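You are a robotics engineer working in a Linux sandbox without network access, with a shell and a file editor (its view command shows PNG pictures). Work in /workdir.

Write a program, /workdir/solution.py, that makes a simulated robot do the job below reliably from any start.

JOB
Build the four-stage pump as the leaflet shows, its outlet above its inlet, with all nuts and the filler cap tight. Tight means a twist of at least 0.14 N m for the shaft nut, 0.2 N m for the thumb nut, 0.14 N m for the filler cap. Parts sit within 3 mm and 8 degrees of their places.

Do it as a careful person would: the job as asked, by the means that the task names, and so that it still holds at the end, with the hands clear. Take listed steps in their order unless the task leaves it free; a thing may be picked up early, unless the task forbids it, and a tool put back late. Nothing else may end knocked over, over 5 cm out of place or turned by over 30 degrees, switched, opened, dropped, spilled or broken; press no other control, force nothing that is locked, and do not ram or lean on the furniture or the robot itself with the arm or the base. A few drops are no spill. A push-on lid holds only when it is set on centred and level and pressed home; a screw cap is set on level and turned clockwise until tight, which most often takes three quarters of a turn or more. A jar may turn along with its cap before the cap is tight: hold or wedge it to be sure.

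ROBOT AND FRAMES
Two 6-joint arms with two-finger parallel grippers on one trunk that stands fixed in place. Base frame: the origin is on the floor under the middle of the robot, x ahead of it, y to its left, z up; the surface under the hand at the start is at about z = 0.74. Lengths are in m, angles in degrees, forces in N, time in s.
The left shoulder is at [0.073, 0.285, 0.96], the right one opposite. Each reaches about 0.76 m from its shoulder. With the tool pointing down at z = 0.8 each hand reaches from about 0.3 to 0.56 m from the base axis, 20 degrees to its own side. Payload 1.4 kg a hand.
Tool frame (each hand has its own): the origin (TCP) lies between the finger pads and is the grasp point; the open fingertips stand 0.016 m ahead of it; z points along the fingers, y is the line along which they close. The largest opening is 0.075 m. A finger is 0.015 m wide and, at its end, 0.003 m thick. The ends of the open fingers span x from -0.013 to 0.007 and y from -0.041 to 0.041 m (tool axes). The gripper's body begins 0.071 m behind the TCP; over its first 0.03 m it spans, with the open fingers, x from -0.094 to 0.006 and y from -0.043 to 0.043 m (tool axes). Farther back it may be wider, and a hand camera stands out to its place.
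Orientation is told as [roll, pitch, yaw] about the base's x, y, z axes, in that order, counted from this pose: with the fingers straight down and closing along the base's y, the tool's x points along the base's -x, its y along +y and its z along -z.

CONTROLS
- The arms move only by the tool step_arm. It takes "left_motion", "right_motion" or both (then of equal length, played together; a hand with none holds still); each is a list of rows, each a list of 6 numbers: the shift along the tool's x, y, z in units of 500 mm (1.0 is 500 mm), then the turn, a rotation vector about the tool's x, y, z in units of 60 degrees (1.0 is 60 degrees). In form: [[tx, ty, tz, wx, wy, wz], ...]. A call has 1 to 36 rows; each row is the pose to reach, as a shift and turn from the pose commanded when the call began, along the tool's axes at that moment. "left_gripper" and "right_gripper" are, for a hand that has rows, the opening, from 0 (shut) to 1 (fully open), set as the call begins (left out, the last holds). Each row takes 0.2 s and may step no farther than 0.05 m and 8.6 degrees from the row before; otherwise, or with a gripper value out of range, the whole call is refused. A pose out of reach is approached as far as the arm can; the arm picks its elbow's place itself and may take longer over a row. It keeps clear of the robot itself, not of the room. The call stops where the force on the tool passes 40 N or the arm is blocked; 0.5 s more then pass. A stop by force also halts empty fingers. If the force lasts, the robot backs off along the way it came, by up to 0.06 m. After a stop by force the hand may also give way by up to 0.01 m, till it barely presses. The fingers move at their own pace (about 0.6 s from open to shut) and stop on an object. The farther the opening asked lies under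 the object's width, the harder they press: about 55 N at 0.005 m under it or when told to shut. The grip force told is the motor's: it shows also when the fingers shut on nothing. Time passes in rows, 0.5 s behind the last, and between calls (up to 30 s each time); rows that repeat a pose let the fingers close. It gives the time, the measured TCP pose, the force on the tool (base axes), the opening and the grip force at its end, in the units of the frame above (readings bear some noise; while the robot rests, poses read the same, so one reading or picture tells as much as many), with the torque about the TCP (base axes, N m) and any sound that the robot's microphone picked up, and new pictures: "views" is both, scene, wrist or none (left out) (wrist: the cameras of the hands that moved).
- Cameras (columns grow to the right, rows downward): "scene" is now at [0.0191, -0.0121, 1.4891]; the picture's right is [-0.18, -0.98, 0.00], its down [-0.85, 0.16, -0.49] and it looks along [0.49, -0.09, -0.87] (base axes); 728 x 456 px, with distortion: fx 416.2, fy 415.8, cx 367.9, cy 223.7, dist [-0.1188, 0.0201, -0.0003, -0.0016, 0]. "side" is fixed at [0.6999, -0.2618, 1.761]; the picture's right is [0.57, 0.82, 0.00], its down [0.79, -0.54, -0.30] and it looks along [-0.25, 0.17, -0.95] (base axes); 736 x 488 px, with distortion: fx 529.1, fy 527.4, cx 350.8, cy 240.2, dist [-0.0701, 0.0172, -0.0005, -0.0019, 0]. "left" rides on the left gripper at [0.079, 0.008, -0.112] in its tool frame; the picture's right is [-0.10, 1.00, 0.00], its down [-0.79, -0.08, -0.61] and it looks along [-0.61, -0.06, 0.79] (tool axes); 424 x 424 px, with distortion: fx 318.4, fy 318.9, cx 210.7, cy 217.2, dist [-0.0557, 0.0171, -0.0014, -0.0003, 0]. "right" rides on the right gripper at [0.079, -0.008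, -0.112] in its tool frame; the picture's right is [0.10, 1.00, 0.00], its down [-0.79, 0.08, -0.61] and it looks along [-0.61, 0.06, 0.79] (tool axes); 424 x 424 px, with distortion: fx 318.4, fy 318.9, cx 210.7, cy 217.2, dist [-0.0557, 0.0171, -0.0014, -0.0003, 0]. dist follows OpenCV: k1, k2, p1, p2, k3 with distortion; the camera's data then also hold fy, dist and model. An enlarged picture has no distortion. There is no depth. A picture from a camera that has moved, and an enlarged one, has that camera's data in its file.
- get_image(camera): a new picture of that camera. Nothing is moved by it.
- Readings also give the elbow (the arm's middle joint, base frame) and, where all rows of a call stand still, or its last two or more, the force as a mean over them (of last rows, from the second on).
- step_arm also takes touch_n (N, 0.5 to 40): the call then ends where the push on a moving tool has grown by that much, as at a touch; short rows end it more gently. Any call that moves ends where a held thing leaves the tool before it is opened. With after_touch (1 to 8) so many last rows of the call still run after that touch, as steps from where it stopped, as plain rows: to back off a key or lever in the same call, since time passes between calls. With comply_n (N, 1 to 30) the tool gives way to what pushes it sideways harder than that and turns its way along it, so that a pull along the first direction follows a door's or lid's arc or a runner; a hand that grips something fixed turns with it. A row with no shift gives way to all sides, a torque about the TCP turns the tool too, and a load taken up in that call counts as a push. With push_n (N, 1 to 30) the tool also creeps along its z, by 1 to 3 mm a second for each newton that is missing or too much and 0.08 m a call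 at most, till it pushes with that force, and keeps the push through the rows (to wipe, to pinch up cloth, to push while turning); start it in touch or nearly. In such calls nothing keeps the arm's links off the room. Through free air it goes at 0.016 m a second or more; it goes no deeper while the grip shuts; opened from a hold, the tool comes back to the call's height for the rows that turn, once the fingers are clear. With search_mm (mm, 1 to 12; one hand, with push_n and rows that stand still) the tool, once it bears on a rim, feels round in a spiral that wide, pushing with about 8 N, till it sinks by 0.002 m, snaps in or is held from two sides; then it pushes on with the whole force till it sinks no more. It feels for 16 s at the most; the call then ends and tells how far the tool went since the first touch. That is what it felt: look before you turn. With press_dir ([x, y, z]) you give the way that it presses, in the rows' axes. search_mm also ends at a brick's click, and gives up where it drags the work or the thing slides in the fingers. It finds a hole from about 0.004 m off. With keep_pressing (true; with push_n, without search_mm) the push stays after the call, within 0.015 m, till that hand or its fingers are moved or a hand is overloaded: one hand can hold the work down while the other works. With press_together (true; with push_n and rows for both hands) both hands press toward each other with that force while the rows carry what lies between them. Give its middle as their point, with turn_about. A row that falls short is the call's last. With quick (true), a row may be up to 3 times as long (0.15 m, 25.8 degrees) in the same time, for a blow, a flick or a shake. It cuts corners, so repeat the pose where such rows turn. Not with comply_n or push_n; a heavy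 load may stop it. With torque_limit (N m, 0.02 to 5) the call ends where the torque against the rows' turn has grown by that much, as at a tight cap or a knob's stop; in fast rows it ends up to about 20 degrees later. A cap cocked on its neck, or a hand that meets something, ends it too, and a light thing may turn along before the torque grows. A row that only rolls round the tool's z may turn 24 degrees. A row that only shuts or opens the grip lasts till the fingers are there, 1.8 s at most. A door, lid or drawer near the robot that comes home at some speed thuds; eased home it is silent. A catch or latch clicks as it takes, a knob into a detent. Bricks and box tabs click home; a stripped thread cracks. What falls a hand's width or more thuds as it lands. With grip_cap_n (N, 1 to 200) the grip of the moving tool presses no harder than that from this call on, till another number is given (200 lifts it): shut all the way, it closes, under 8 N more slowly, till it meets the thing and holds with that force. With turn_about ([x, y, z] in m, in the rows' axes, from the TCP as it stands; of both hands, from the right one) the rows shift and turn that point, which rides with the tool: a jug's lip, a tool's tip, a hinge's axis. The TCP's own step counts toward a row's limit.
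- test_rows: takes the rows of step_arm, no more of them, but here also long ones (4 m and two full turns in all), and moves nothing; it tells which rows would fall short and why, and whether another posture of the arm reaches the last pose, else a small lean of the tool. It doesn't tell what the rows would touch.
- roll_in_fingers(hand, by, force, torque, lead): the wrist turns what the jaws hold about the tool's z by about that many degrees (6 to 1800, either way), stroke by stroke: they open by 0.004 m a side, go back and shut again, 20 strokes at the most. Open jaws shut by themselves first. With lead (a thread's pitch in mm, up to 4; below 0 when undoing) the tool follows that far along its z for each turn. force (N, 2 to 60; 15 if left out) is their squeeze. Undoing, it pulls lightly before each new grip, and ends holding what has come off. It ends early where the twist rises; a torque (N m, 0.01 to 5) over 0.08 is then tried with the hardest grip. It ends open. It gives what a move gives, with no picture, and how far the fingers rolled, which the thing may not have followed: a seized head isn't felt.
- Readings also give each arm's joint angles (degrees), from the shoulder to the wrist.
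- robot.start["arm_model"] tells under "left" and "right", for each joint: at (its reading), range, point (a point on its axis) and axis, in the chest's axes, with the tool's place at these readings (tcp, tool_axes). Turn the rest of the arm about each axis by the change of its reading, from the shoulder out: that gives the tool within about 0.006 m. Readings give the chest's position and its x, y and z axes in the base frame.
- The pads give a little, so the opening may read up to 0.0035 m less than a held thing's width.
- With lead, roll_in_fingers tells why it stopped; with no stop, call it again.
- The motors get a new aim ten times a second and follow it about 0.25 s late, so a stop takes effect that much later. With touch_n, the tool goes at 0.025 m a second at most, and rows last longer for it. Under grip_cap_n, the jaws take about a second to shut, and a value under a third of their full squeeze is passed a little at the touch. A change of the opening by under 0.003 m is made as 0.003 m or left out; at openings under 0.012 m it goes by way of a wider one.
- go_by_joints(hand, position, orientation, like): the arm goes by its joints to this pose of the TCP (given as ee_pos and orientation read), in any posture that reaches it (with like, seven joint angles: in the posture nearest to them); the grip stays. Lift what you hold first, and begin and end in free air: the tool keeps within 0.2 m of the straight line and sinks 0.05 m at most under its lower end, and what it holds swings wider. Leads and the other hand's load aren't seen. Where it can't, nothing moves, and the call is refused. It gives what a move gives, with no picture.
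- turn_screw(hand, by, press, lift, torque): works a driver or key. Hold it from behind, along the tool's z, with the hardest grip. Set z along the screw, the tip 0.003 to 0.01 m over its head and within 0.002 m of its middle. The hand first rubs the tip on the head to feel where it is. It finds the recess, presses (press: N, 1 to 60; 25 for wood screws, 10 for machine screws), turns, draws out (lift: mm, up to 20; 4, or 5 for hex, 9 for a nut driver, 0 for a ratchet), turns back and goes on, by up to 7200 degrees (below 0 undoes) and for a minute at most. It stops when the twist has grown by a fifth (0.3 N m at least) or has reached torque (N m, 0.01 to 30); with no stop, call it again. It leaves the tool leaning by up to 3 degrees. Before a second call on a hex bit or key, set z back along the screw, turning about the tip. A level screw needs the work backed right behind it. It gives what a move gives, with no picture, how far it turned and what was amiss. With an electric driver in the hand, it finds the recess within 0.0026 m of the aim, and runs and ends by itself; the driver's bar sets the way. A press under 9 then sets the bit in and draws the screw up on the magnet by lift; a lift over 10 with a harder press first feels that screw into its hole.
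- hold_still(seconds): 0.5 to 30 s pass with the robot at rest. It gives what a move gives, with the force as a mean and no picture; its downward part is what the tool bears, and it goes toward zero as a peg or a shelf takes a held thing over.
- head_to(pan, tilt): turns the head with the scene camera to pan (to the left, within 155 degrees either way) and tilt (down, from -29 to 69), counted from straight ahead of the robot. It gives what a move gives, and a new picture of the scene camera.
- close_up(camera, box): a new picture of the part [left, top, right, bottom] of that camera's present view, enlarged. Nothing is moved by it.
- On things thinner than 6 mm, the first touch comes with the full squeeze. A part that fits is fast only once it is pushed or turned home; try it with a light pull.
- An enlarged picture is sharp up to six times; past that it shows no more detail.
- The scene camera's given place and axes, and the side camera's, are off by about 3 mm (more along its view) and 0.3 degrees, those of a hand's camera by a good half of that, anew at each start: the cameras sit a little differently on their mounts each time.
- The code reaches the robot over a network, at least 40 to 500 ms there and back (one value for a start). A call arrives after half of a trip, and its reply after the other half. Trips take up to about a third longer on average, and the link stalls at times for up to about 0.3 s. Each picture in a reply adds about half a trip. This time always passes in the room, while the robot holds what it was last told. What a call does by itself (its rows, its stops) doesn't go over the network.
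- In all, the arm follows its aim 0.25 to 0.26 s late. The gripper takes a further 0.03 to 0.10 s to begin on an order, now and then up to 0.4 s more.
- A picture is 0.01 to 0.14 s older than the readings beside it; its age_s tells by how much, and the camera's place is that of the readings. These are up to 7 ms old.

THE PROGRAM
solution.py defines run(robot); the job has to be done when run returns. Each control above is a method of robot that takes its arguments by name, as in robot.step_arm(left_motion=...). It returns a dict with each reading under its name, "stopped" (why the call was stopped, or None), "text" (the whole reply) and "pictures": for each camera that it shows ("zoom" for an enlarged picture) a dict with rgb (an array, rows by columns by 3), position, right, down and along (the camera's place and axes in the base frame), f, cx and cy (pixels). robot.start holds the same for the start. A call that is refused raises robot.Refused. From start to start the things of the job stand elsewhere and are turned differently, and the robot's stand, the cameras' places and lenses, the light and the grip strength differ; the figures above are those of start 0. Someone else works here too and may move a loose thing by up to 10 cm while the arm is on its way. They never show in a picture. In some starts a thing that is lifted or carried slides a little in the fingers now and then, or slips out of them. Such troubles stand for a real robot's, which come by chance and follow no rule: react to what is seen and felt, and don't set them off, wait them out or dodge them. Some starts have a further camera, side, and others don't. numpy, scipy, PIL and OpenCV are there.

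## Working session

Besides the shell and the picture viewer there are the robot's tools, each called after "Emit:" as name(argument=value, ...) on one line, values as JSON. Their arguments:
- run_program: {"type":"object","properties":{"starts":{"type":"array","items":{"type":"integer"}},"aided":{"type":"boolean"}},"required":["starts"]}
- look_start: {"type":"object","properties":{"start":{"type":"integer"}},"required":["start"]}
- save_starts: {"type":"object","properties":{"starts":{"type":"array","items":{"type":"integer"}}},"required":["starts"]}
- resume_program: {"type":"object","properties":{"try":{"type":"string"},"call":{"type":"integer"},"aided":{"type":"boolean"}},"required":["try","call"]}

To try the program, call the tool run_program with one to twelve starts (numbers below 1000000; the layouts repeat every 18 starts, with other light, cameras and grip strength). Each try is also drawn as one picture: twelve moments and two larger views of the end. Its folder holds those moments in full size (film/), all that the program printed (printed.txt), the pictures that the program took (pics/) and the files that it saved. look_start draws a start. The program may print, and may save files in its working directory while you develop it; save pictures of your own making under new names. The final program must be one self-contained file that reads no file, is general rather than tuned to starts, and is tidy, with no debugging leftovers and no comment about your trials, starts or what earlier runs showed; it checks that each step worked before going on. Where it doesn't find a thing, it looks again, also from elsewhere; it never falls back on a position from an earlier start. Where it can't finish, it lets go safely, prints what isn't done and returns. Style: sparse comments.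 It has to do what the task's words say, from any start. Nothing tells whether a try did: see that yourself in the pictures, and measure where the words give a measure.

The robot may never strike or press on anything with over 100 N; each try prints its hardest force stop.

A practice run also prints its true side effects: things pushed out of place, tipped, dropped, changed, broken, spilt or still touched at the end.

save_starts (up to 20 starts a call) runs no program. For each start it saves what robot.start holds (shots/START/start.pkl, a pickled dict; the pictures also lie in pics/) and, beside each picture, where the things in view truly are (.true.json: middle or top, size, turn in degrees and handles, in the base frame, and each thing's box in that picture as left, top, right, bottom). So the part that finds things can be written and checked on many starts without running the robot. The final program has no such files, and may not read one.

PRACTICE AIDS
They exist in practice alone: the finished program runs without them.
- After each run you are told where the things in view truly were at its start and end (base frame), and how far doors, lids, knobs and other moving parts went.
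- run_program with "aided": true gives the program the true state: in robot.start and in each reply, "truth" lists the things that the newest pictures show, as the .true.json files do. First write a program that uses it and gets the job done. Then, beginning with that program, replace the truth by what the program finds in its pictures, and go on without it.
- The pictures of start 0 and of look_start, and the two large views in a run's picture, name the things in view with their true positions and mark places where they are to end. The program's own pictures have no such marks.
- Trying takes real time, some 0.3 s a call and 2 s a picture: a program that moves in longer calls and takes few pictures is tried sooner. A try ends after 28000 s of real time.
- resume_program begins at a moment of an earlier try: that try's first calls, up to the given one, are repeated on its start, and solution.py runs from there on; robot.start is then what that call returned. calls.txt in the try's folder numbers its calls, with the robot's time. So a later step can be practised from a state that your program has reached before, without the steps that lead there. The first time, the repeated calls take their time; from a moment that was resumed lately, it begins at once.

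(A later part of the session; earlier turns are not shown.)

```bash
cd /workdir; cat src/e_bench.py src/f_plan.py
```

```text
# ---------------------------------------------------------------- what stands where

def kind(radius, height, waist, tips, hue, period=360.0, weight=0.0):
    """A part's size, the radius where it is gripped, the fingertips' height there, its colour and its symmetry."""
    return SimpleNamespace(radius=radius * MM, height=height * MM, waist=waist * MM, tips=tips * MM, period=period,
                           opening=(2 * waist + 11) * MM, release=(2 * waist + (6 if waist > 20 else 11)) * MM,
                           squeeze=(2 * waist - 8) * MM, hue=hue, weight=weight)


KINDS = {
    "seal": kind(12, 11, 12, 2, (-0.04, 0.13)),
    "impeller": kind(23.5, 12, 23.5, 1.5, (0, 0), 60),
    "sleeve": kind(9.5, 12, 9.5, 2.5, (0.13, -0.38)),
    "diffuser": kind(29, 28, 29, 17, (-0.07, 0.17), weight=0.45),
    "shaft nut": kind(9.7, 14, 9.7, 4, (-0.06, 0.15), 360 / 14),
    "head": kind(29, 40, 12.3, 26.5, (-1.2, 0), weight=2.1),
    "collar": kind(9, 8, 9, 1.5, (0.93, 0.08)),
    "thumb nut": kind(13, 14, 13, 4, (0.14, -0.54), 360 / 16, 0.3),
    "cap": kind(14.6, 14, 14.6, 3, (-0.06, 0.16), 360 / 18, 0.3),
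}
CORNER = np.array([0.004, 0.0, 0.0155])
OWN_BODY = [[0, 0, 0.158, 0.405, 0, 0, 0.88], [0.06, 0.3, 0, 0, 0, 0.06, 1.1], [0.06, -0.3, 0, 0, 0, 0.06, 1.1]]


class Part:
    def __init__(self, name, t, R=EYE):
        self.name, self.t, self.R = name, np.array(t, float), R

    @property
    def size(self):
        return KINDS[self.name]

    @property
    def yaw(self):
        return bearing(self.R[:, 0])

    def outline(self, margin=0.0):
        """Points round the part, for framing a picture."""
        r = self.size.radius
        flat = [r * toward(a) for a in range(0, 360, 45)]
        if self.name == "head":
            flat += [np.array(v) * MM for v in ([-47, 0, 0], [0, 63, 0], [0, -63, 0])]
        flat = np.array(flat) + margin * unit(np.array(flat))
        return self.t + np.vstack([flat - margin / 2 * UP, flat + (self.size.height + margin / 2) * UP]) @ self.R.T

    def blocks(self):
        """Upright rounded boxes: x, y, half length, half width, yaw, rounding, top."""
        x, y, z = self.t
        if self.name != "head":
            return [[x, y, 0, 0, 0, self.size.radius, z + self.size.height]]
        port = self.t - 0.03 * self.R[:, 0]
        top = z + HEAD.top * MM
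        return [[x, y, 0, 0, 0, 0.029, top], [x, y, 0, 0.05, self.yaw, 0.012, top], [x, y, 0, 0, 0, 0.0123, z + 0.04],
                [port[0], port[1], 0.016, 0.011, self.yaw, 0, top]]

    def balls(self):
        """Balls that fill the part."""
        r = min(self.size.radius, self.size.height / 2)
        spots = (self.size.radius - r) * toward(np.arange(0, 360, 45)) + r * UP
        if self.name == "head":
            r, spots = 0.013, np.vstack([0.016 * toward(np.arange(0, 360, 45)), [[-0.035, 0, 0], [0, 0.05, 0.006], [0, -0.05, 0.006]]]) + 0.013 * UP
        return np.c_[self.t + spots @ self.R.T, np.full(len(spots), r)]

    def solids(self):
        """Cylinders and boxes that hide what lies behind, in the part's own frame."""
        if self.name == "head":
            return head_solids()
        tiers = {"impeller": [(22, 9), (9.1, 12)], "diffuser": [(29, 23.6), (23.4, 28)]}.get(self.name)
        tiers = np.array(tiers) * MM if tiers else [(self.size.radius * 0.96, self.size.height)]
        return np.array([[0, 0, r, 0, top] for r, top in tiers]), np.zeros((0, 2, 3))


def grasp_pose(name, t, heading, lean):
    """The tool's pose with its fingertips beside a part that stands at t."""
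    R = leaning(heading, lean)
    short = (3.1 - 0.06 * np.asarray(lean, float)[..., None]) * MM
    return t + KINDS[name].tips * UP - short * toward(heading) - R @ CORNER, R


def gaps(points, radii, blocks):
    """Least distance from each ball to the blocks."""
    x, y, long, wide, yaw, rounding, top = np.asarray(blocks, np.float32).T
    points = points.astype(np.float32)
    dx, dy, above = points[..., :1] - x, points[..., 1:2] - y, points[..., 2:] - top
    c, s = np.cos(yaw * np.float32(DEG)), np.sin(yaw * np.float32(DEG))
    beside = np.hypot((np.abs(dx * c + dy * s) - long).clip(min=0), (np.abs(dy * c - dx * s) - wide).clip(min=0)) - rounding
    outside = np.hypot(beside.clip(min=0), above.clip(min=0))
    return (outside + np.maximum(beside, above).clip(max=0)).min(-1) - radii


class Bench:
    """The pump, the loose parts and the tray."""

    def __init__(self, t, R):
        self.t, self.R = t, R
        self.level = t[2]
        self.loose, self.built, self.tray, self.walls = [], [], [], []
        self.tabletop = None

    def at(self, y, z):
        return self.t + self.R @ [0, y, z]

    @property
    def yaw(self):
        return bearing(self.R[:, 0])

    def solids(self):
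        """What the built parts hide, in the pump's frame."""
        cylinders, boxes = [np.zeros((0, 5))], [np.zeros((0, 2, 3))]
        for part in self.built:
            t = (part.t - self.t) @ self.R
            own = part.solids()
            cylinders.append(own[0] + [t[0], t[1], 0, t[2], t[2]])
            boxes.append(own[1] + t)
        return np.vstack(cylinders), np.vstack(boxes)

    def edges(self):
        """Edge model of the pump as far as it is built."""
        solids = self.solids()
        large = [((part.t - self.t) @ self.R, part_edges(part.name)) for part in self.built if part.name in ("diffuser", "head")]

        def edges(eye):
            parts = [model(eye - t) + np.r_[t, np.zeros(8)] for t, model in large[-2:]]
            return unhidden(np.vstack([base_edges(eye)] + parts), eye, *solids)
        return edges

    def edges_of(self, part, pump):
        """Edge model of a part on the pump, without what the pump hides."""
        t, R = (part.t - pump.t) @ pump.R, pump.R.T @ part.R
        cylinders, boxes = (np.vstack(pair) for pair in zip(base_solids(), self.solids()))

        def edges(eye):
            E = part_edges(part.name)(eye)
            return unhidden(np.c_[t + E[:, :3] @ R.T, E], t + R @ eye, cylinders, boxes, 0.001)[:, 3:]
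        return edges

    def outlines(self):
        """Corner points of convex pieces that make up the pump."""
        d = PUMP
        pieces = [box_points([0, 0, 9], [d.fixture_x, d.fixture_y, 9]), box_points([0, 0, 35], [28, 30, 22]),
                  box_points([0, 0, d.shaft_top / 2], [5, 5, d.shaft_top / 2])]
        pieces += [box_points([0, s * d.rod_y, d.rod_top / 2], [4, 4, d.rod_top / 2]) for s in (-1, 1)]
        return [self.t + piece * MM @ self.R.T for piece in pieces] + [part.outline() for part in self.built]

    def blocks(self, without=None):
        d, yaw = PUMP, self.yaw
        pump = [[0, 0, d.fixture_x, d.fixture_y, 0, 22], [0, 0, 0, 0, d.body_r, d.ring_top], [-30, 0, 20, 13, 0, 48],
                [0, 0, 0, 0, d.hex_r, d.shaft_top]] + [[0, s * d.rod_y, 0, 0, 4, d.rod_top] for s in (-1, 1)]
        blocks = [[*(self.t + self.R @ [x, y, 0])[:2], long, wide, yaw, r, self.level + top]
                  for x, y, long, wide, r, top in np.array(pump) * MM]
        return blocks + [b for part in self.loose + self.built if part is not without for b in part.blocks()]

    def clearance(self, arm, p, R, width, without=None, load=None):
        """Least gap round the hand and the forearm; the fingers may come close to the table and the tray."""
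        balls = hand_balls(round(width / MM))
        if load is not None:
            balls = np.vstack([balls, load])
        points = p[..., None, :] + balls[:, :3] @ np.swapaxes(R, -1, -2)
        low, high = points.reshape(-1, 3).min(0) - 0.07, points.reshape(-1, 3).max(0) + 0.07
        blocks = self.blocks(without)
        near = [b for b in blocks if b[6] > low[2] and (low[:2] - 0.08 < b[:2]).all() and (b[:2] < high[:2] + 0.08).all()]
        forearm = np.nan_to_num(arm.link.forearm(arm.angles(p, R)), nan=2.0)
        floor = self.tray + [[0, 0, 9, 9, 0, 0, self.level]]
        return np.min([gaps(points[..., FINGER_BALLS:, :], balls[FINGER_BALLS:, 3], floor).min(-1),
                       gaps(points, balls[:, 3], near + self.walls + OWN_BODY).min(-1),
                       gaps(forearm, 0.04, [b for b in blocks if b[6] > self.level + 0.1]).min(-1)], axis=0)

    def strain(self, arm, p, R, width, without=None, load=None, least=0.003):
        """Cost of poses from their nearness to joint limits and to things; infinite where they can't be had."""
        q = arm.angles(p, R)
        margin = arm.link.margin(q)
        cost = np.full(margin.shape, np.inf)
        ok = margin > 1.0
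        if ok.any():
            gap = self.clearance(arm, np.broadcast_to(p, ok.shape + (3,))[ok], R[ok], width, without, load)
            stretch = np.exp(-(q[ok, 2] / DEG + 45) / 18)
            cost[ok] = np.where(gap > least, 3 * np.exp(-margin[ok] / 3) + 6 * np.exp(-np.abs(gap) / 0.005) + stretch, np.inf)
        return cost


# ---------------------------------------------------------------- the steps and how to reach them

def step(name, seat, post=PUMP.shaft_top, y=0.0, yaw=None, thread=0.0, torque=None):
    """A part's place: its foot's height when seated, when it meets its post, and when it meets the thread."""
    return SimpleNamespace(name=name, seat=seat * MM, entry=post * MM, rest=(seat + thread) * MM, y=y * MM, yaw=yaw,
                           torque=torque)


def leaflet_steps():
    steps = [step("seal", 47.3)]
    for rise in (0, 24, 48):
        steps += [step("impeller", 58 + rise, yaw=30), step("sleeve", 70 + rise), step("diffuser", 53 + rise)]
    steps += [step("impeller", 130, yaw=30), step("shaft nut", 142, thread=8, torque=0.25), step("diffuser", 125, 157),
              step("head", 149, PUMP.rod_top - HEAD.ear_low, yaw=0)]
    steps += [step("collar", 173, PUMP.rod_top, s * PUMP.rod_y) for s in (1, -1)]
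    steps += [step("thumb nut", 181, PUMP.rod_top, s * PUMP.rod_y, thread=7.7, torque=0.35) for s in (1, -1)]
    return steps + [step("cap", 181.3, 189, thread=4, torque=0.25)]


STEPS = leaflet_steps()
THUMB_NUTS = [place for place in STEPS if place.name == "thumb nut"]
LEANS = np.r_[0:20:5, 20:58:2.5][:, None]
HEADINGS = np.arange(-130, 131, 5.0)
HOVER = 0.01


def longest_run(flags):
    """First and last index of the longest run of true flags."""
    edges = np.flatnonzero(np.diff(np.r_[0, flags, 0])).reshape(-1, 2)
    first, end = edges[np.argmax(edges[:, 1] - edges[:, 0])] if len(edges) else (0, 1)
    return first, end - 1


class Planner:
    """Weighs arms, leans and headings; costs are tables of lean by heading."""

    def __init__(self, bench, arms):
        self.bench, self.arms = bench, arms
        self.headings = bench.yaw + HEADINGS
        self.last, self.failed = None, []

    def shun_last(self):
        """Makes grips like the last one dearer, so that the next try differs."""
        self.failed, self.last = self.failed + [self.last] * bool(self.last), None

    def grip_costs(self, arm, part, spot=None):
        """Cost of having the fingers round a part where it stands, or at another spot."""
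        t = part.t if spot is None else spot
        askew = self.headings - bearing(t - arm.link.base)
        near = np.abs(askew) < (80 if part.name == "head" else 65)
        p, R = grasp_pose(part.name, t, self.headings[near], LEANS)
        cost = np.full((len(LEANS), len(askew)), np.inf)
        cost[:, near] = self.bench.strain(arm, p, R, part.size.opening, part)
        cost[:, near] += 4 * (arm.margin(p + (part.size.height + 0.005) * UP, R) < 0.5)
        return cost + (askew / 50) ** 2

    def place_costs(self, arm, place):
        """Cost of bringing a part onto its post, and the height down to which the hand can take it."""
        size, bench = KINDS[place.name], self.bench
        lowest = np.full((len(LEANS), len(HEADINGS)), np.inf)
        going = np.ones(lowest.shape, bool) & (np.abs(self.headings - bearing(bench.t - arm.link.base)) < 70)
        strains = []
        for z in np.linspace(place.entry + HOVER, place.rest, 3 + int((place.entry - place.rest) / 0.012)):
            strain = np.full(lowest.shape, np.inf)
            p, R = grasp_pose(place.name, bench.at(place.y, z), self.headings, LEANS)
            strain[going] = bench.strain(arm, p[going], R[going], size.release, least=0.001)
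            needed = z > place.entry - 0.035
            going &= strain < (np.inf if needed else 3.2)
            lowest[going] = z
            if needed:
                strains.append(strain)
        fall = (lowest - place.rest) * (250 if place.name == "diffuser" else 50)
        return 2 * np.mean(strains, axis=0) + fall + (HEADINGS / 45) ** 2, lowest

    def pairing(self, arm, part, first, second, turn):
        """The best lean, and headings at both ends that turn the part by as much as asked."""
        cost = first[:, :, None] + second[:, None, :] + np.maximum(LEANS - 20, 3 * (20 - LEANS))[..., None] / 40
        for plan in self.failed:
            if plan.arm is arm:
                cost = cost + 2 * np.exp(-((LEANS[..., None] - plan.lean) / 10) ** 2 - ((self.headings[:, None] - plan.pick) / 20) ** 2)
        excess = np.zeros(cost.shape[1:]) if turn is None else wrap(HEADINGS - HEADINGS[:, None] - turn, part.size.period)
        cost[:, np.abs(excess) > 2.501] = np.inf
        i, j, k = np.unravel_index(cost.argmin(), cost.shape)
        return SimpleNamespace(cost=cost[i, j, k], arm=arm, part=part, lean=LEANS[i, 0], turn=turn, cell=(i, k),
                               pick=self.headings[j] + excess[j, k], place=self.headings[k], spot=None)

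    def turn_for(self, part, place):
        return None if place.yaw is None else self.bench.yaw + place.yaw - part.yaw

    def direct(self, place, parts, arms):
        """The best way of one of these parts straight to its place."""
        plans = []
        for arm in arms:
            costs, lowest = self.place_costs(arm, place)
            for part in parts:
                plans.append(self.pairing(arm, part, self.grip_costs(arm, part), costs, self.turn_for(part, place)))
                plans[-1].lowest = lowest[plans[-1].cell]
        return min(plans, key=lambda plan: plan.cost)

    def free_spots(self, part):
        """Roomy places on the table near the robot."""
        bench = self.bench
        x, y = np.meshgrid(np.arange(0.36, 0.58, 0.03), np.arange(-0.33, 0.34, 0.03))
        spots = np.c_[x.ravel(), y.ravel(), np.full(x.size, bench.level)]
        room = gaps(spots, np.ptp(part.outline(), axis=0)[:2].max() / 2, bench.blocks(part) + bench.tray + bench.walls)
        chosen = []
        for k in np.argsort(-room.clip(max=0.06) + 0.05 * np.linalg.norm(spots - bench.t + [0.05, 0, 0], axis=1)):
            if room[k] > 0.02 and all(np.linalg.norm(spots[k] - other) > 0.055 for other in chosen):
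                chosen.append(spots[k])
        return chosen[:14]

    def staged(self, place, part):
        """The best first leg of a way that sets the part down and takes it anew."""
        picks = {arm: self.grip_costs(arm, part) for arm in self.arms}
        places = {arm: self.place_costs(arm, place)[0] for arm in self.arms}
        whole = self.turn_for(part, place) if part.name == "head" else None
        best, least = None, np.inf
        for spot in self.free_spots(part):
            there = {arm: self.grip_costs(arm, part, spot) for arm in self.arms}
            for turn in [None] if whole is None else np.arange(-120, 121, 30.0):
                first = min((self.pairing(arm, part, picks[arm], there[arm], turn) for arm in self.arms), key=lambda plan: plan.cost)
                rest = None if whole is None else whole - turn
                total = first.cost + min(self.pairing(arm, part, there[arm], places[arm], rest).cost for arm in self.arms)
                if total < least:
                    best, least, first.spot = first, total, spot
        return best, least

    def best(self, place, parts):
        plan = self.direct(place, parts, self.arms)
        least = plan.cost - 1.5
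        for part in parts if plan.cost > 7 else []:
            leg, total = self.staged(place, part)
            if total < least:
                plan, least = leg, total
        return plan

    def refined(self, plan, place):
        """The plan made anew for the part as the hand's camera has found it."""
        arm, part = plan.arm, plan.part
        if plan.spot is None:
            return self.direct(place, [part], [arm])
        leg = self.pairing(arm, part, self.grip_costs(arm, part), self.grip_costs(arm, part, plan.spot), plan.turn)
        leg.spot = plan.spot
        return leg

    def turning_room(self, arm, place, leans):
        """Which headings leave room for the hand all the way down a thread."""
        free = True
        for z in (place.rest + 0.003, place.seat):
            p, R = grasp_pose(place.name, self.bench.at(place.y, z), self.headings, leans)
            gap = self.bench.clearance(arm, p + 0.003 * UP, R, KINDS[place.name].opening)
            free = free & (arm.margin(p, R) > 4) & (gap > 0.005)
        return free

    def strokes(self, place, at_hand):
        """The arm, lean and headings with the longest stroke for turning a nut."""
        options = []
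        for arm in self.arms:
            for lean, free in zip(LEANS[:, 0], self.turning_room(arm, place, LEANS)):
                first, last = self.headings[list(longest_run(free))]
                middle = np.clip(self.bench.yaw, first + 75, last - 75) if last - first > 150 else (first + last) / 2
                half = min(last - first, 150) / 2
                options.append((2 * half * (1 if arm is at_hand else 0.75) - abs(lean - 20), arm, lean, middle + half, middle - half))
        return max(options, key=lambda option: option[0])[1:]
```

```bash
cd /workdir; cat dev/harness.py dev/torque.py dev/sum.py dev/full.py dev/lib.py dev/build.sh; grep -h GAUGE runs/028_*/log.txt | head -80; ls runs/028_start117
```

```text
# ===== dev harness =====
import pickle, time, sys, traceback, io
np.set_printoptions(precision=2, suppress=True, linewidth=200)
real_run = run
View.__getstate__ = lambda s: {k: v for k, v in vars(s).items() if k not in ('rgb', 'channels', 'mask')}
RAW = []; KEPT = []; CALLS = [0]; CKPT = {}; LOG = []; CLOCK = [0]
def keep(tag, view, **k):
    d = dict(tag=tag, png=cv2.imencode('.jpg', view.rgb, [cv2.IMWRITE_JPEG_QUALITY, 96])[1], p=view.p, R=view.R, f=view.f, c=view.c, call=CALLS[0], mask=cv2.imencode('.png', view.mask)[1]); d.update(k); KEPT.append(d)
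def log(*a):
    LOG.append('%4d %5.0f ' % (CALLS[0], CLOCK[0]) + ' '.join(str(x) for x in a))
    with open('live.txt', 'a') as f: f.write(LOG[-1] + '\n')
def sounds(arm):
    return ''
class Proxy:
    def __init__(s, robot): s._r = robot; s.start = robot.start; s.Refused = robot.Refused; s.truth = robot.start.get('truth'); s.seen = set()
    def __getattr__(s, name):
        f = getattr(s._r, name)
        def call(**k):
            CALLS[0] += 1
            r = f(**k)
            RAW.append((CALLS[0], name, {k: v for k, v in r.items() if k not in ('pictures', 'text', 'truth')}, {k: (v['position'], v['right'], v['down'], v['along']) for k, v in r.get('pictures', {}).items()}))
            CLOCK[0] = r.get('clock', CLOCK[0])
            if r.get('truth'): s.truth = r['truth']
            extra = [l for l in r['text'].split('\n') if not l.startswith(('clock', 'left_', 'right_', 'left joints', 'right joints', 'chest', 'head pan')) and l.strip()]
            if name != 'close_up' and (extra or r.get('stopped')): log('   >>', name, r.get('stopped'), ' | '.join(extra)[:300])
            return r
        return call
class _P(pickle.Pickler):
    def persistent_id(s, o):
        if isinstance(o, Proxy): return 'robot'
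        if isinstance(o, type) and globals().get(o.__name__) is o and o is not SimpleNamespace: return o.__name__
def checkpoint(tag, state):
    b = io.BytesIO(); _P(b).dump(state); CKPT[tag] = (CALLS[0], b.getvalue()); log('CHECKPOINT', tag, CALLS[0])
def restore(run, tag, robot):
    n, b = pickle.load(open(f'/workdir/runs/{run}/ckpt.pkl', 'rb'))[tag]
    class U(pickle.Unpickler):
        def persistent_load(s, k): return robot if k == 'robot' else globals()[k]
    CALLS[0] = n
    return U(io.BytesIO(b)).load()
def run(robot):
    t0 = time.time()
    try: main(Proxy(robot))
    except Exception:
        log(traceback.format_exc()); print(traceback.format_exc()[-500:])
    pickle.dump(KEPT, open('kept.pkl', 'wb')); pickle.dump(MOVES, open('moves.pkl', 'wb')); pickle.dump(RAW, open('raw.pkl', 'wb')); pickle.dump(CKPT, open('ckpt.pkl', 'wb')); open('log.txt', 'w').write('\n'.join(LOG) + '\n')
    print(' | '.join(l.split(None, 3)[0] + ' ' + l.split(None, 3)[3][:46] for l in LOG if ' TROUBLE ' in l)[:600])
    print('calls', CALLS[0], 'clock %.0f' % CLOCK[0], 'real %.0f' % (time.time() - t0), 'cpu %.0f' % time.process_time())
MOVES = []
_follow = Arm.follow
def _logged(self, path, **k):
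    before = (self.aim, self.q); r = _follow(self, path, **k)
    MOVES.append((CALLS[0], self.hand, before[0], before[1], np.atleast_2d(path)[-1], self.aim, self.q, k.get('speed', .2), k.get('keep', 1), self.held and self.held.name))
    return r
Arm.follow = _logged
def gauge(job, place):
    size, bench = KINDS[place.name], job.bench
    arm, lean, first, last = job.planner.strokes(place, None)
    for o in job.arms: job.park(o)
    h = (first + last) / 2 - 10; post = bench.at(place.y, place.seat)
    job.go(arm, arm.nearest(*grasp_pose(place.name, post + .02 * UP, h, lean)), grip=size.opening)
    _, pump = job.see_pump(arm, min(place.seat, .17)); post = pump.t + pump.R @ [0, place.y, place.seat]
    at = lambda a: grasp_pose(place.name, post, h + a, lean)
    res = []
    for closed in (0, 1):
        arm.straight(*at(-3), speed=.04); arm.straight(*at(0), speed=.04); arm.settle(*at(0))
        if closed: arm.grip(size.squeeze)
        off = arm.aim - arm.angles(*at(0)); rows = []
        for a in np.r_[0:8:.75, 8:26:3] if closed else np.r_[0:8:2.]:
            arm.send(np.tile(arm.angles(*at(a)) + off, (4, 1))); p, R = arm.pose()
            rows.append((a, bearing(-R[:, 0]) - h, (arm.torque + np.cross(p - post, arm.force))[2]))
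        res.append(np.array(rows))
    arm.grip(size.opening)
    log('GAUGE', place.name, 'open', res[0][:, 2], 'shut', res[1][:, 2], 'yaw', res[1][:, 1].round(1))
    job.tighten(arm, place, place.seat)
_screw = Job.screw_down
def _gauged(self, arm, place, z):
    _screw(self, arm, place, z)
    try:
        for nut in [place] if place.name != 'thumb nut' else [] if place is THUMB_NUTS[0] else THUMB_NUTS[:1]: gauge(self, nut)
    except Trouble as e: log('gauge failed', e)
Job.screw_down = _gauged
import re,sys,glob,numpy as np
def vecs(l): return [np.array(v.split(),float) for v in re.findall(r'\[([-\d. e+]+)\]',l)]
for f in sorted(glob.glob(f'/workdir/runs/{sys.argv[1]}/log.txt')):
    out=[]; step=None; L=open(f).read().split('\n'); last=None; wig=0; lows={}
    for l in L:
        w=l.split()
        if len(w)<3: continue
        if w[2]=='CHECKPOINT' and w[3].isdigit(): step=w[3]
        say=lambda s: out.append(f'{step}@{w[0]}:{s}')
        if w[2]=='gripped':
            m=float(w[w.index('miss')+1])
            if m>2.5: say(f'miss{m}')
        elif w[2]=='held':
            v=vecs(l); sc=float([x for x in w if re.match(r'-?\d\.\d\d$',x)][0])
            if np.linalg.norm(v[0])>2.2 or np.linalg.norm(v[1])>4 or sc<.5: say('held %.2f %.1fmm %.0fdeg'%(sc,np.linalg.norm(v[0]),np.linalg.norm(v[1])))
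        elif w[2]=='lined': last=float(w[4])
        elif w[2]=='lower' and last is not None:
            if last>1.5: say(f'lined{last}')
            last=None
        elif w[2]=='wiggled':
            if out and out[-1].startswith(f'{step}@') and 'wig' in out[-1]: out[-1]+='+'
            else: say('wig')
        elif w[2]=='go' and float(w[5])<-1: say('spare'+w[5])
        elif w[2]=='TROUBLE': say('TROUBLE '+' '.join(w[3:])[:40])
        elif w[2] in('set','hooked','pulled','press'): say(w[2])
        elif w[2]=='>>' and 'torque' not in l and 'twist' not in l and w[3]!='go_by_joints':
            t=' '.join(w[4:]); t='body' if "robot's body" in t else t[:70]
            if not(out and out[-1].endswith(t)): say(t)
        elif w[2]=='sight':
            sc=float([x for x in w if re.match(r'-?\d\.\d\d$',x)][0])
            if sc<.55: say('sight %.2f'%sc)
        elif w[2]=='pump' and re.match(r'-?\d\.\d\d$',w[3]) and float(w[3])<.4: say('pump'+w[3])
    print(f.split('/')[-2],'; '.join(out)[:int(sys.argv[2]) if len(sys.argv)>2 else 1500])
def main(robot): real_run(robot)
import glob, pickle, sys, time
for f in sorted(glob.glob('/workdir/src/*.py')): exec(compile(open(f).read(), f, 'exec'))
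np.set_printoptions(precision=4, suppress=True, linewidth=200)
def as_view(d):
    v = View(dict(position=d['p'], right=d['R'][:, 0], down=d['R'][:, 1], along=d['R'][:, 2], f=d['f'][0], fy=d['f'][1], cx=d['c'][0], cy=d['c'][1], rgb=cv2.imdecode(d['png'], 1)))
    v.mask = cv2.imdecode(d['mask'], 0); v.d = d
    return v
def kept(pattern, tag=None):
    out = []
    for f in sorted(glob.glob(f'/workdir/runs/{pattern}/kept.pkl')):
        for d in pickle.load(open(f, 'rb')):
            d['run'] = f.split('/')[-2]
            if tag is None or d['tag'] == tag or (isinstance(tag, tuple) and d['tag'] in tag): out.append(d)
    return out
def drawn(v, *models, scale=1, gamma=1, label=None):
    im = cv2.resize((255 * (v.rgb / 255.) ** gamma).astype(np.uint8), None, fx=scale, fy=scale, interpolation=cv2.INTER_CUBIC if scale >= 1 else cv2.INTER_AREA)
    for k, (model, t, R) in enumerate(models):
        cam = v.seen_from(t, R); E = model(cam[0]); E = E[v.shows(E[:, :3], cam)]
        for q in v.pixel(E[:, :3], cam): cv2.circle(im, tuple(np.round(((q + .5) * scale - .5) * 16).astype(int)), 16, [(255, 255, 0), (255, 0, 255), (0, 255, 255)][k % 3], -1, cv2.LINE_AA, 4)
    if label: cv2.putText(im, label, (3, 13), 0, .45, (0, 0, 0), 3); cv2.putText(im, label, (3, 13), 0, .45, (255, 255, 255), 1)
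    return im
def show(ims, cols, out='/tmp/m.png'):
    h = max(i.shape[0] for i in ims); w = max(i.shape[1] for i in ims); rows = -(-len(ims) // cols)
    W = np.zeros((rows * h, cols * w, 3), np.uint8)
    for k, i in enumerate(ims): W[k // cols * h:k // cols * h + i.shape[0], k % cols * w:k % cols * w + i.shape[1]] = i
    cv2.imwrite(out, W[:, :, ::-1])

# ---- bundle fit of dimensions
_unhidden = unhidden
class Replay:
    mode = None; keep = None
def unhidden(E, eye, *a, **k):
    if Replay.mode == 'play': return E[Replay.keep]
    tagged = _unhidden(np.c_[E, np.arange(len(E))], eye, *a, **k)
    Replay.keep = tagged[:, -1].astype(int)
    return tagged[:, :-1]
def bundle(items, get, put, sigma, spans=(6, 5, 4, 3, 3, 3), shared=True):
    """items: dicts v, model, t, R, B (twist prior about t0,R0), group"""
    x0 = get().copy(); x = x0.copy(); n = len(x)
    for it in items: it.setdefault('t0', it['t']); it.setdefault('R0', it['R'])
    for span in spans:
        H = np.diag(1 / sigma ** 2); g = (x0 - x) / sigma ** 2; back = []; allr = []
        for it in items:
            v = it['v']; cam = v.seen_from(it['t'], it['R']); Replay.mode = None; put(x)
            E = it['model'](cam[0]); ok = v.shows(E[:, :3], cam); E = E[ok]
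            u, nr, tg = edge_pixels(v, E, cam); off, st = find_steps(v, E, u, nr, tg, span + 1)
            j = np.argmax(st / (st.max(1, keepdims=True) + 1e-6) / (1 + (off / span * 2) ** 2), 1); i = np.arange(len(j)); r = off[i, j]
            w = st[i, j] / (st[i, j] + .02) / (1 + (r / (span / 3)) ** 2) ** 2 / 1.0
            Replay.mode = 'play'; J = np.zeros((len(E), n))
            for k in range(n):
                y = x.copy(); y[k] += sigma[k] * 1e-3; put(y); E2 = it['model'](cam[0])
                if len(E2) == len(ok): J[:, k] = ((v.pixel(E2[ok, :3], cam) - u) * nr).sum(1) / (sigma[k] * 1e-3)
            Replay.mode = None
            A = np.einsum('ni,nij->nj', nr, pixel_motion(v, E[:, :3], it['t'], it['R']))
            P = np.linalg.inv(it['B'] @ it['B'].T); e = np.r_[it['t0'] - it['t'], rotvec(it['R0'] @ it['R'].T)]
            Haa = np.linalg.inv((A * w[:, None]).T @ A + P); Hax = (A * w[:, None]).T @ J; ga = A.T @ (w * r) + P @ e
            H += (J * w[:, None]).T @ J - Hax.T @ Haa @ Hax; g += J.T @ (w * r) - Hax.T @ Haa @ ga; back.append((Haa, Hax, ga)); allr.append(r); it['r'] = r
        dx = np.linalg.solve(H, g); x = x + dx
        for it, (Haa, Hax, ga) in zip(items, back): it['t'], it['R'] = twisted(it['t'], it['R'], Haa @ (ga - Hax @ dx))
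        r = np.abs(np.concatenate(allr)); print('  span', span, 'median %.2f' % np.median(r), 'within 1px %.2f' % (r < 1).mean())
    put(x); return x, np.sqrt(np.diag(np.linalg.inv(H)))
def ns_access(ns, fixed=(), sig={}, default=1.5):
    keys = list(vars(ns))
    def put(x):
        for k, v in zip(keys, x): setattr(ns, k, float(v))
    return (lambda: np.array([getattr(ns, k) for k in keys], float)), put, np.array([1e-3 if k in fixed else sig.get(k, default) for k in keys]), keys
def turned_access(kind):
    rims, walls, knurl = TURNED[kind]; slots = [(r, k) for r in rims for k in (0, 1)] + [(w, 0) for w in walls] + ([(knurl, 1)] if knurl else [])
    def put(x):
        for (o, k), v in zip(slots, x): o[k] = round(float(v), 6)
    sig = np.full(len(slots), .4)
    if knurl: sig[-1] = .01
    return (lambda: np.array([o[k] for o, k in slots], float)), put, sig
KIND = {'shaft seal': 'seal', 'shaft sleeve': 'sleeve', 'rod collar': 'collar', 'outlet head': 'head'}
def multi_yaw(v, model, t, B, yaws):
    return max((fit_model(v, model, t, about(2, y * DEG), B, count=2) for y in yaws), key=lambda f: f.score)
import json
PUMPS={0:(0.495,-0.05),1:(.495,0),11:(.495,0),6:(.495,.05),15:(.495,.05),2:(.495,.05),13:(.495,.05),4:(.495,.1),10:(.495,.1),12:(.495,.1),3:(.495,.1),5:(.495,.15),16:(.495,.15),7:(.395,.15),14:(.545,0),9:(.545,.05),8:(.595,.05),17:(.595,.1)}
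def layout(i):
    s=pickle.load(open(f'/workdir/shots/{i}/start.pkl','rb')); th=json.load(open(f'/workdir/shots/{i}/pics/000_scene.true.json'))['things']
    b=Bench(np.r_[PUMPS[i],.74]-[.005,0,0],EYE)
    for x in th: b.loose.append(Part(KIND.get(x['name'],x['name']),x['centre'][:2]+[x['foot_top_z'][0]],about(2,(x['yaw']+90*(x['name']=='outlet head'))*DEG)))
    g=lambda n:[p.t for p in b.loose if p.name==n]; d=(g('shaft nut')[0]-g('seal')[0])/4; c=g('collar')[0]
    b.loose+=[Part('thumb nut',c+2*d),Part('thumb nut',c+3*d),Part('cap',c+4*d)]
    m=(c+g('shaft nut')[0])/2; b.tray=[[m[0],m[1],.14,.06,bearing(d),0,.752]]
    return s,b
def log(*a): pass
def keep(*a, **k): pass
class Fake:
    def __init__(s, start): s.start = start
def offline(i):
    s, b = layout(i); job = Job(Fake(s)); job.bench = b
    return job
#!/bin/sh
cd /workdir; cat src/*.py dev/harness.py "$@" > solution.py; python3 -c "import ast;ast.parse(open('solution.py').read())"
 734  1056 GAUGE shaft nut open [-0.   -0.05 -0.02 -0.06] shut [-0.01 -0.06 -0.15 -0.15 -0.16 -0.17 -0.2  -0.14 -0.2  -0.14 -0.12 -0.13 -0.23 -0.12 -0.14 -0.13 -0.15] yaw [ 0.2  0.3  0.5  1.1  2.   2.5  3.3  4.1  5.1  5.7  6.3  6.9 10.1 13.3 16.  19.  22.2]
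1240  1932 GAUGE thumb nut open [-0.05 -0.05 -0.06 -0.04] shut [-0.01 -0.09 -0.19 -0.17 -0.2  -0.22 -0.18 -0.22 -0.23 -0.22 -0.21 -0.16 -0.23 -0.21 -0.2  -0.18 -0.17] yaw [ 0.1  0.2  0.5  1.1  1.7  2.3  3.1  3.9  4.8  5.6  6.2  6.8  9.4 12.8 15.8 18.7 21.9]
1414  2219 GAUGE cap open [-0.05 -0.05 -0.06 -0.05] shut [ 0.06 -0.07 -0.21 -0.28 -0.27 -0.28 -0.24 -0.27 -0.25 -0.26 -0.24 -0.23 -0.18 -0.17 -0.17 -0.12 -0.12] yaw [ 0.2  0.4  0.4  1.   1.8  2.5  3.4  4.   4.3  5.4  6.5  6.9 10.  13.1 15.9 19.2 22.4]
 767  1160 GAUGE shaft nut open [-0.04 -0.01 -0.   -0.07] shut [ 0.02 -0.03 -0.11 -0.1  -0.11 -0.16 -0.12 -0.14 -0.12 -0.12 -0.16 -0.13 -0.2  -0.19 -0.16 -0.16 -0.18] yaw [ 0.1  0.2  1.   1.7  2.3  2.9  3.8  4.5  5.2  6.1  6.7  7.2  9.7 12.5 15.6 19.1 22.3]
1323  2130 GAUGE thumb nut open [-0.01 -0.06 -0.04 -0.04] shut [ 0.01 -0.07 -0.13 -0.19 -0.19 -0.22 -0.21 -0.23 -0.27 -0.27 -0.26 -0.24 -0.23 -0.31 -0.26 -0.25 -0.25] yaw [ 0.   0.1  0.5  0.9  1.6  2.2  2.8  3.5  4.1  5.1  5.6  6.2  9.3 12.2 15.3 18.4 21.5]
1487  2434 GAUGE cap open [-0.02 -0.03 -0.06 -0.08] shut [ 0.01 -0.09 -0.18 -0.2  -0.17 -0.12 -0.09 -0.15 -0.11 -0.17 -0.17 -0.23 -0.28 -0.24 -0.24 -0.2  -0.2 ] yaw [-0.1  0.2  0.5  1.2  2.1  2.7  3.8  4.4  5.1  5.5  6.1  6.5  9.  12.5 15.3 18.6 21.5]
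 676  1217 GAUGE shaft nut open [-0.03  0.01 -0.03  0.  ] shut [-0.02 -0.06 -0.11 -0.15 -0.09 -0.1  -0.12 -0.07 -0.08 -0.1  -0.08 -0.05 -0.09 -0.16 -0.17 -0.11 -0.16] yaw [ 0.3  0.4  0.7  1.4  2.1  2.9  3.8  4.6  5.5  5.9  7.   7.6 10.  12.9 16.  18.6 22.2]
1176  2204 GAUGE thumb nut open [-0. -0. -0. -0.] shut [ 0.05 -0.05 -0.13 -0.08 -0.1  -0.09 -0.2  -0.15 -0.2  -0.16 -0.18 -0.19 -0.27 -0.27 -0.27 -0.23 -0.21] yaw [ 0.3  0.4  1.1  1.7  2.3  3.2  4.   4.5  5.3  5.7  6.5  7.   9.5 12.4 15.2 18.6 21.4]
1308  2476 GAUGE cap open [ 0.01 -0.04 -0.03 -0.02] shut [ 0.   -0.09 -0.23 -0.24 -0.26 -0.26 -0.25 -0.22 -0.27 -0.27 -0.26 -0.24 -0.22 -0.22 -0.2  -0.15 -0.11] yaw [ 0.1  0.2  0.4  0.8  1.6  1.9  3.   3.8  4.7  5.1  6.   6.4  9.8 12.8 15.7 19.1 22.4]
1087  1511 GAUGE shaft nut open [-0.01 -0.02 -0.02 -0.  ] shut [-0.01 -0.07 -0.16 -0.2  -0.16 -0.13 -0.18 -0.12 -0.19 -0.19 -0.18 -0.17 -0.18 -0.11 -0.08 -0.16 -0.14] yaw [ 0.1  0.3  0.5  1.1  2.1  2.8  3.4  4.1  4.8  5.4  6.6  6.7 10.  13.2 16.1 18.9 22.1]
 972  1501 GAUGE shaft nut open [-0.07 -0.04 -0.06 -0.05] shut [-0.01 -0.05 -0.07 -0.16 -0.15 -0.17 -0.14 -0.14 -0.14 -0.16 -0.14 -0.19 -0.16 -0.15 -0.17 -0.16 -0.09] yaw [ 0.2  0.3  1.3  1.8  2.5  3.2  3.8  4.5  5.2  5.7  6.8  7.3 10.  13.1 16.  19.1 22.2]
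1541  2523 GAUGE thumb nut open [-0.04 -0.04 -0.06 -0.06] shut [ 0.02 -0.15 -0.17 -0.22 -0.18 -0.17 -0.2  -0.22 -0.19 -0.21 -0.19 -0.2  -0.17 -0.16 -0.18 -0.18 -0.12] yaw [ 0.3  0.4  0.8  1.2  1.9  2.8  3.4  4.   4.4  5.3  6.3  7.1  9.7 12.9 15.8 18.6 21.9]
1710  2830 GAUGE cap open [-0.03 -0.06 -0.06 -0.03] shut [ 0.02 -0.18 -0.25 -0.23 -0.26 -0.27 -0.25 -0.28 -0.26 -0.28 -0.25 -0.24 -0.23 -0.19 -0.13 -0.15 -0.11] yaw [-0.2 -0.1  0.2  0.9  1.4  2.2  2.9  3.7  4.6  5.3  6.1  6.6  9.9 12.9 15.7 18.7 21.9]
 787  1146 GAUGE shaft nut open [-0.02 -0.04 -0.05 -0.05] shut [ 0.   -0.1  -0.14 -0.15 -0.2  -0.19 -0.17 -0.18 -0.15 -0.15 -0.14 -0.17 -0.19 -0.15 -0.14 -0.1  -0.11] yaw [ 0.3  0.4  0.7  1.3  1.9  2.5  3.3  3.9  4.7  5.4  6.3  6.9  9.7 12.8 16.1 19.2 22.3]
1413  2222 GAUGE thumb nut open [-0.02 -0.08 -0.03 -0.04] shut [-0.07 -0.08 -0.21 -0.2  -0.23 -0.2  -0.17 -0.17 -0.19 -0.17 -0.18 -0.15 -0.17 -0.16 -0.19 -0.19 -0.2 ] yaw [-0.2 -0.2  0.1  0.7  1.4  2.   2.6  3.5  4.2  5.   5.4  6.   9.3 12.1 15.2 18.  21. ]
1569  2489 GAUGE cap open [-0.04 -0.   -0.02 -0.07] shut [-0.02 -0.24 -0.26 -0.28 -0.28 -0.25 -0.3  -0.27 -0.28 -0.26 -0.26 -0.22 -0.21 -0.19 -0.17 -0.17 -0.12] yaw [ 0.1  0.3  0.4  1.1  1.6  2.5  3.6  4.   4.9  5.5  6.6  7.2  9.8 13.1 15.8 19.1 22.1]
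 657  1018 GAUGE shaft nut open [ 0.   -0.04 -0.07 -0.05] shut [-0.02 -0.15 -0.15 -0.16 -0.25 -0.2  -0.18 -0.16 -0.2  -0.17 -0.17 -0.15 -0.17 -0.16 -0.17 -0.12 -0.1 ] yaw [ 0.3  0.4  0.6  1.1  1.8  2.5  3.4  3.9  4.8  5.5  6.4  7.   9.9 12.9 16.2 19.3 22.4]
 712  1085 GAUGE shaft nut open [-0.01 -0.04  0.05 -0.01] shut [ 0.   -0.08 -0.14 -0.12 -0.12 -0.17 -0.14 -0.12 -0.16 -0.14 -0.14 -0.15 -0.16 -0.13 -0.1  -0.12 -0.1 ] yaw [ 0.3  0.5  1.   1.5  2.3  3.   3.8  4.3  5.2  5.8  6.7  7.2 10.3 13.4 16.4 19.3 22.4]
 812  1507 GAUGE shaft nut open [-0.04 -0.03 -0.05 -0.07] shut [-0.02 -0.11 -0.15 -0.14 -0.19 -0.15 -0.18 -0.11 -0.16 -0.12 -0.09 -0.19 -0.08 -0.12 -0.13 -0.05 -0.08] yaw [ 0.2  0.3  0.7  1.4  2.2  2.6  3.5  4.4  5.1  6.   6.7  7.1 10.3 13.4 16.2 19.4 22.4]
1357  2624 GAUGE thumb nut open [-0.02 -0.04 -0.02 -0.05] shut [-0.05 -0.03 -0.   -0.02 -0.13 -0.18 -0.15 -0.13 -0.19 -0.21 -0.22 -0.2  -0.15 -0.25 -0.17 -0.16 -0.18] yaw [ 0.6  0.7  1.3  1.8  2.3  2.9  3.6  4.4  4.9  5.7  6.7  7.  10.3 13.2 16.  18.9 22.1]
1493  2921 GAUGE cap open [-0.01 -0.01 -0.05 -0.02] shut [-0.1  -0.06 -0.08 -0.07 -0.11 -0.09 -0.06 -0.11 -0.06 -0.09 -0.08 -0.08 -0.06 -0.13 -0.07 -0.1  -0.08] yaw [-0.1  0.7  1.3  2.   2.7  3.4  4.4  5.1  5.7  6.4  7.1  7.7 10.9 13.7 16.8 19.7 22.3]
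 810  1388 GAUGE shaft nut open [ 0.03 -0.02 -0.01 -0.03] shut [-0.02 -0.12 -0.11 -0.15 -0.14 -0.17 -0.13 -0.15 -0.12 -0.13 -0.15 -0.13 -0.13 -0.09 -0.15 -0.11 -0.1 ] yaw [ 0.2  0.4  0.6  1.4  1.9  2.9  3.4  4.4  5.   6.   6.5  7.1 10.  13.  16.2 19.3 22.5]
1367  2421 GAUGE thumb nut open [-0.05 -0.   -0.   -0.04] shut [ 0.01 -0.07 -0.12 -0.2  -0.2  -0.23 -0.23 -0.19 -0.23 -0.26 -0.19 -0.25 -0.23 -0.34 -0.23 -0.22 -0.2 ] yaw [ 0.3  0.3  0.5  0.9  1.6  2.3  2.9  3.8  4.5  5.4  6.1  6.8  9.6 12.7 15.8 18.8 22.1]
1510  2702 GAUGE cap open [-0.04 -0.05 -0.01 -0.06] shut [-0.02 -0.08 -0.13 -0.28 -0.23 -0.25 -0.25 -0.26 -0.29 -0.25 -0.25 -0.28 -0.21 -0.16 -0.14 -0.17 -0.08] yaw [ 0.   0.1  0.2  0.9  1.6  2.1  2.9  3.6  4.4  5.3  5.9  6.6  9.8 12.8 16.2 19.1 22.1]
 884  1424 GAUGE shaft nut open [-0.03 -0.09 -0.02 -0.07] shut [-0.04 -0.13 -0.17 -0.2  -0.2  -0.25 -0.24 -0.24 -0.22 -0.25 -0.24 -0.22 -0.2  -0.18 -0.14 -0.02 -0.24] yaw [ 0.3  0.4  0.5  0.9  1.4  2.   3.   3.4  4.6  5.3  5.9  6.8  9.7 13.3 16.5 19.5 22.2]
1479  2503 GAUGE thumb nut open [-0.02 -0.05 -0.04 -0.04] shut [-0.02 -0.17 -0.22 -0.18 -0.17 -0.2  -0.21 -0.17 -0.21 -0.16 -0.22 -0.18 -0.16 -0.16 -0.18 -0.16 -0.19] yaw [ 0.1  0.2  1.   1.6  2.2  2.7  3.2  4.1  5.   5.7  6.4  7.1  9.9 12.9 16.1 19.1 22. ]
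1646  2828 GAUGE cap open [ 0.02 -0.02 -0.09 -0.08] shut [-0.03 -0.15 -0.23 -0.24 -0.29 -0.28 -0.26 -0.28 -0.29 -0.27 -0.27 -0.18 -0.23 -0.15 -0.14 -0.16 -0.1 ] yaw [-0.2 -0.1  0.5  0.9  1.8  2.1  2.9  4.   5.   5.4  6.3  6.9 10.3 13.  16.1 19.6 22.6]
calls.txt
ckpt.pkl
film
film.png
kept.pkl
live.txt
log.txt
moves.pkl
pics
printed.txt
raw.pkl
solution.py
```

```bash
cd /workdir; awk '$1>=690 && $1<=760' runs/028_start110/log.txt | cut -c1-220
```

```text
 691   994    >> step_arm stopped in row 3 (left hand): the torque grew by the amount asked; the commanded pose is now the measured one stopped in row 3 (left hand): the torque grew by the amount asked; the commanded pos
 691   994 stroke z 142.2 to 37 False [1.87 1.93 0.79] [-3.2  3.4 -1.5] [ 0.11  0.2  -0.14] 0.0177
 692   995 go left spare 2.0 route [0] [ 5.35  5.35 29.29]
 695   999 pump 0.68 [0.84 1.36 0.71] [-0.07  0.04  0.03]
 696   999 on post shaft nut 0.67 [ -0.34  -0.25 142.15] [ 0.25 -0.16 -3.91]
 696   999 go left spare 4.3 route [0] [29.32 31.12 49.63]
 697  1003 go left spare 1.4 route [5] [14.27 49.08 14.27]
 699  1007 pump 0.62 [-0.47 -0.59  0.66] [-0.05 -0.07  0.1 ]
 734  1056 GAUGE shaft nut open [-0.   -0.05 -0.02 -0.06] shut [-0.01 -0.06 -0.15 -0.15 -0.16 -0.17 -0.2  -0.14 -0.2  -0.14 -0.12 -0.13 -0.23 -0.12 -0.14 -0.13 -0.15] yaw [ 0.2  0.3  0.5  1.1  2.   2.5  3.3  4.1  5.1  5.
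 734  1056 strokes left 25.0 40.06719311884915 -94.93280688115085
 734  1056 go left spare 2.0 route [0] [ 5.17  5.17 16.03]
 736  1059 pump 0.55 [ 1.08 -0.05  0.55] [-0.15 -0.15  0.17]
 738  1062 pump 0.67 [-0.67 -0.81  0.74] [ 0.02 -0.05  0.04]
 740  1065 pump 0.67 [1.69 0.89 1.62] [-0.13  0.18 -0.02]
 742  1067 pump 0.67 [0.74 0.84 1.39] [-0.07  0.06  0.04]
 743  1067 on post shaft nut 0.68 [  0.28  -0.13 141.69] [0.11 0.47 6.  ]
 745  1073    >> step_arm stopped in row 8 (left hand): the torque grew by the amount asked; the commanded pose is now the measured one stopped in row 8 (left hand): the torque grew by the amount asked; the commanded pos
 745  1073 stroke z 141.7 to 8 False [ 1.25  1.18 -0.26] [-0.7  0.2 -0.9] [ 0.18  0.   -0.03] 0.0177
 749  1078    >> step_arm stopped in row 3 (left hand): the torque grew by the amount asked; the commanded pose is now the measured one stopped in row 3 (left hand): the torque grew by the amount asked; the commanded pos
 749  1078 stroke z 142.0 to 37 False [1.63 0.31 0.86] [-1.9  1.2 -1.5] [ 0.12  0.12 -0.05] 0.0177
 750  1079 CHECKPOINT 12 750
 750  1079 go left spare 0.5 route [4] [ 4.06  4.72 49.63]
 754  1083 identify [ 0.26 -0.27] 10 None 0.42
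 755  1083 identify [ 0.26 -0.31] 8 None 0.42
 756  1083 identify [0.49 0.14] 8 None 0.42
 756  1083 go left spare 2.0 route [0] [22.57 48.06 22.57]
 758  1090 sight diffuser 0.77 [ 6.56 -2.61  2.67] [-0.08  0.19 -0.11]
 758  1090 plan diffuser left {'cost': 5.603, 'lean': 57.5, 'pick': -4.933, 'place': 0.067, 'lowest': 0.125}
 758  1090 go left spare -1.1 route [16] [5.34 6.58 5.34]
 760  1093 sight diffuser 0.72 [-0.7   0.16 -0.68] [-0.1   0.42 -0.07]
```

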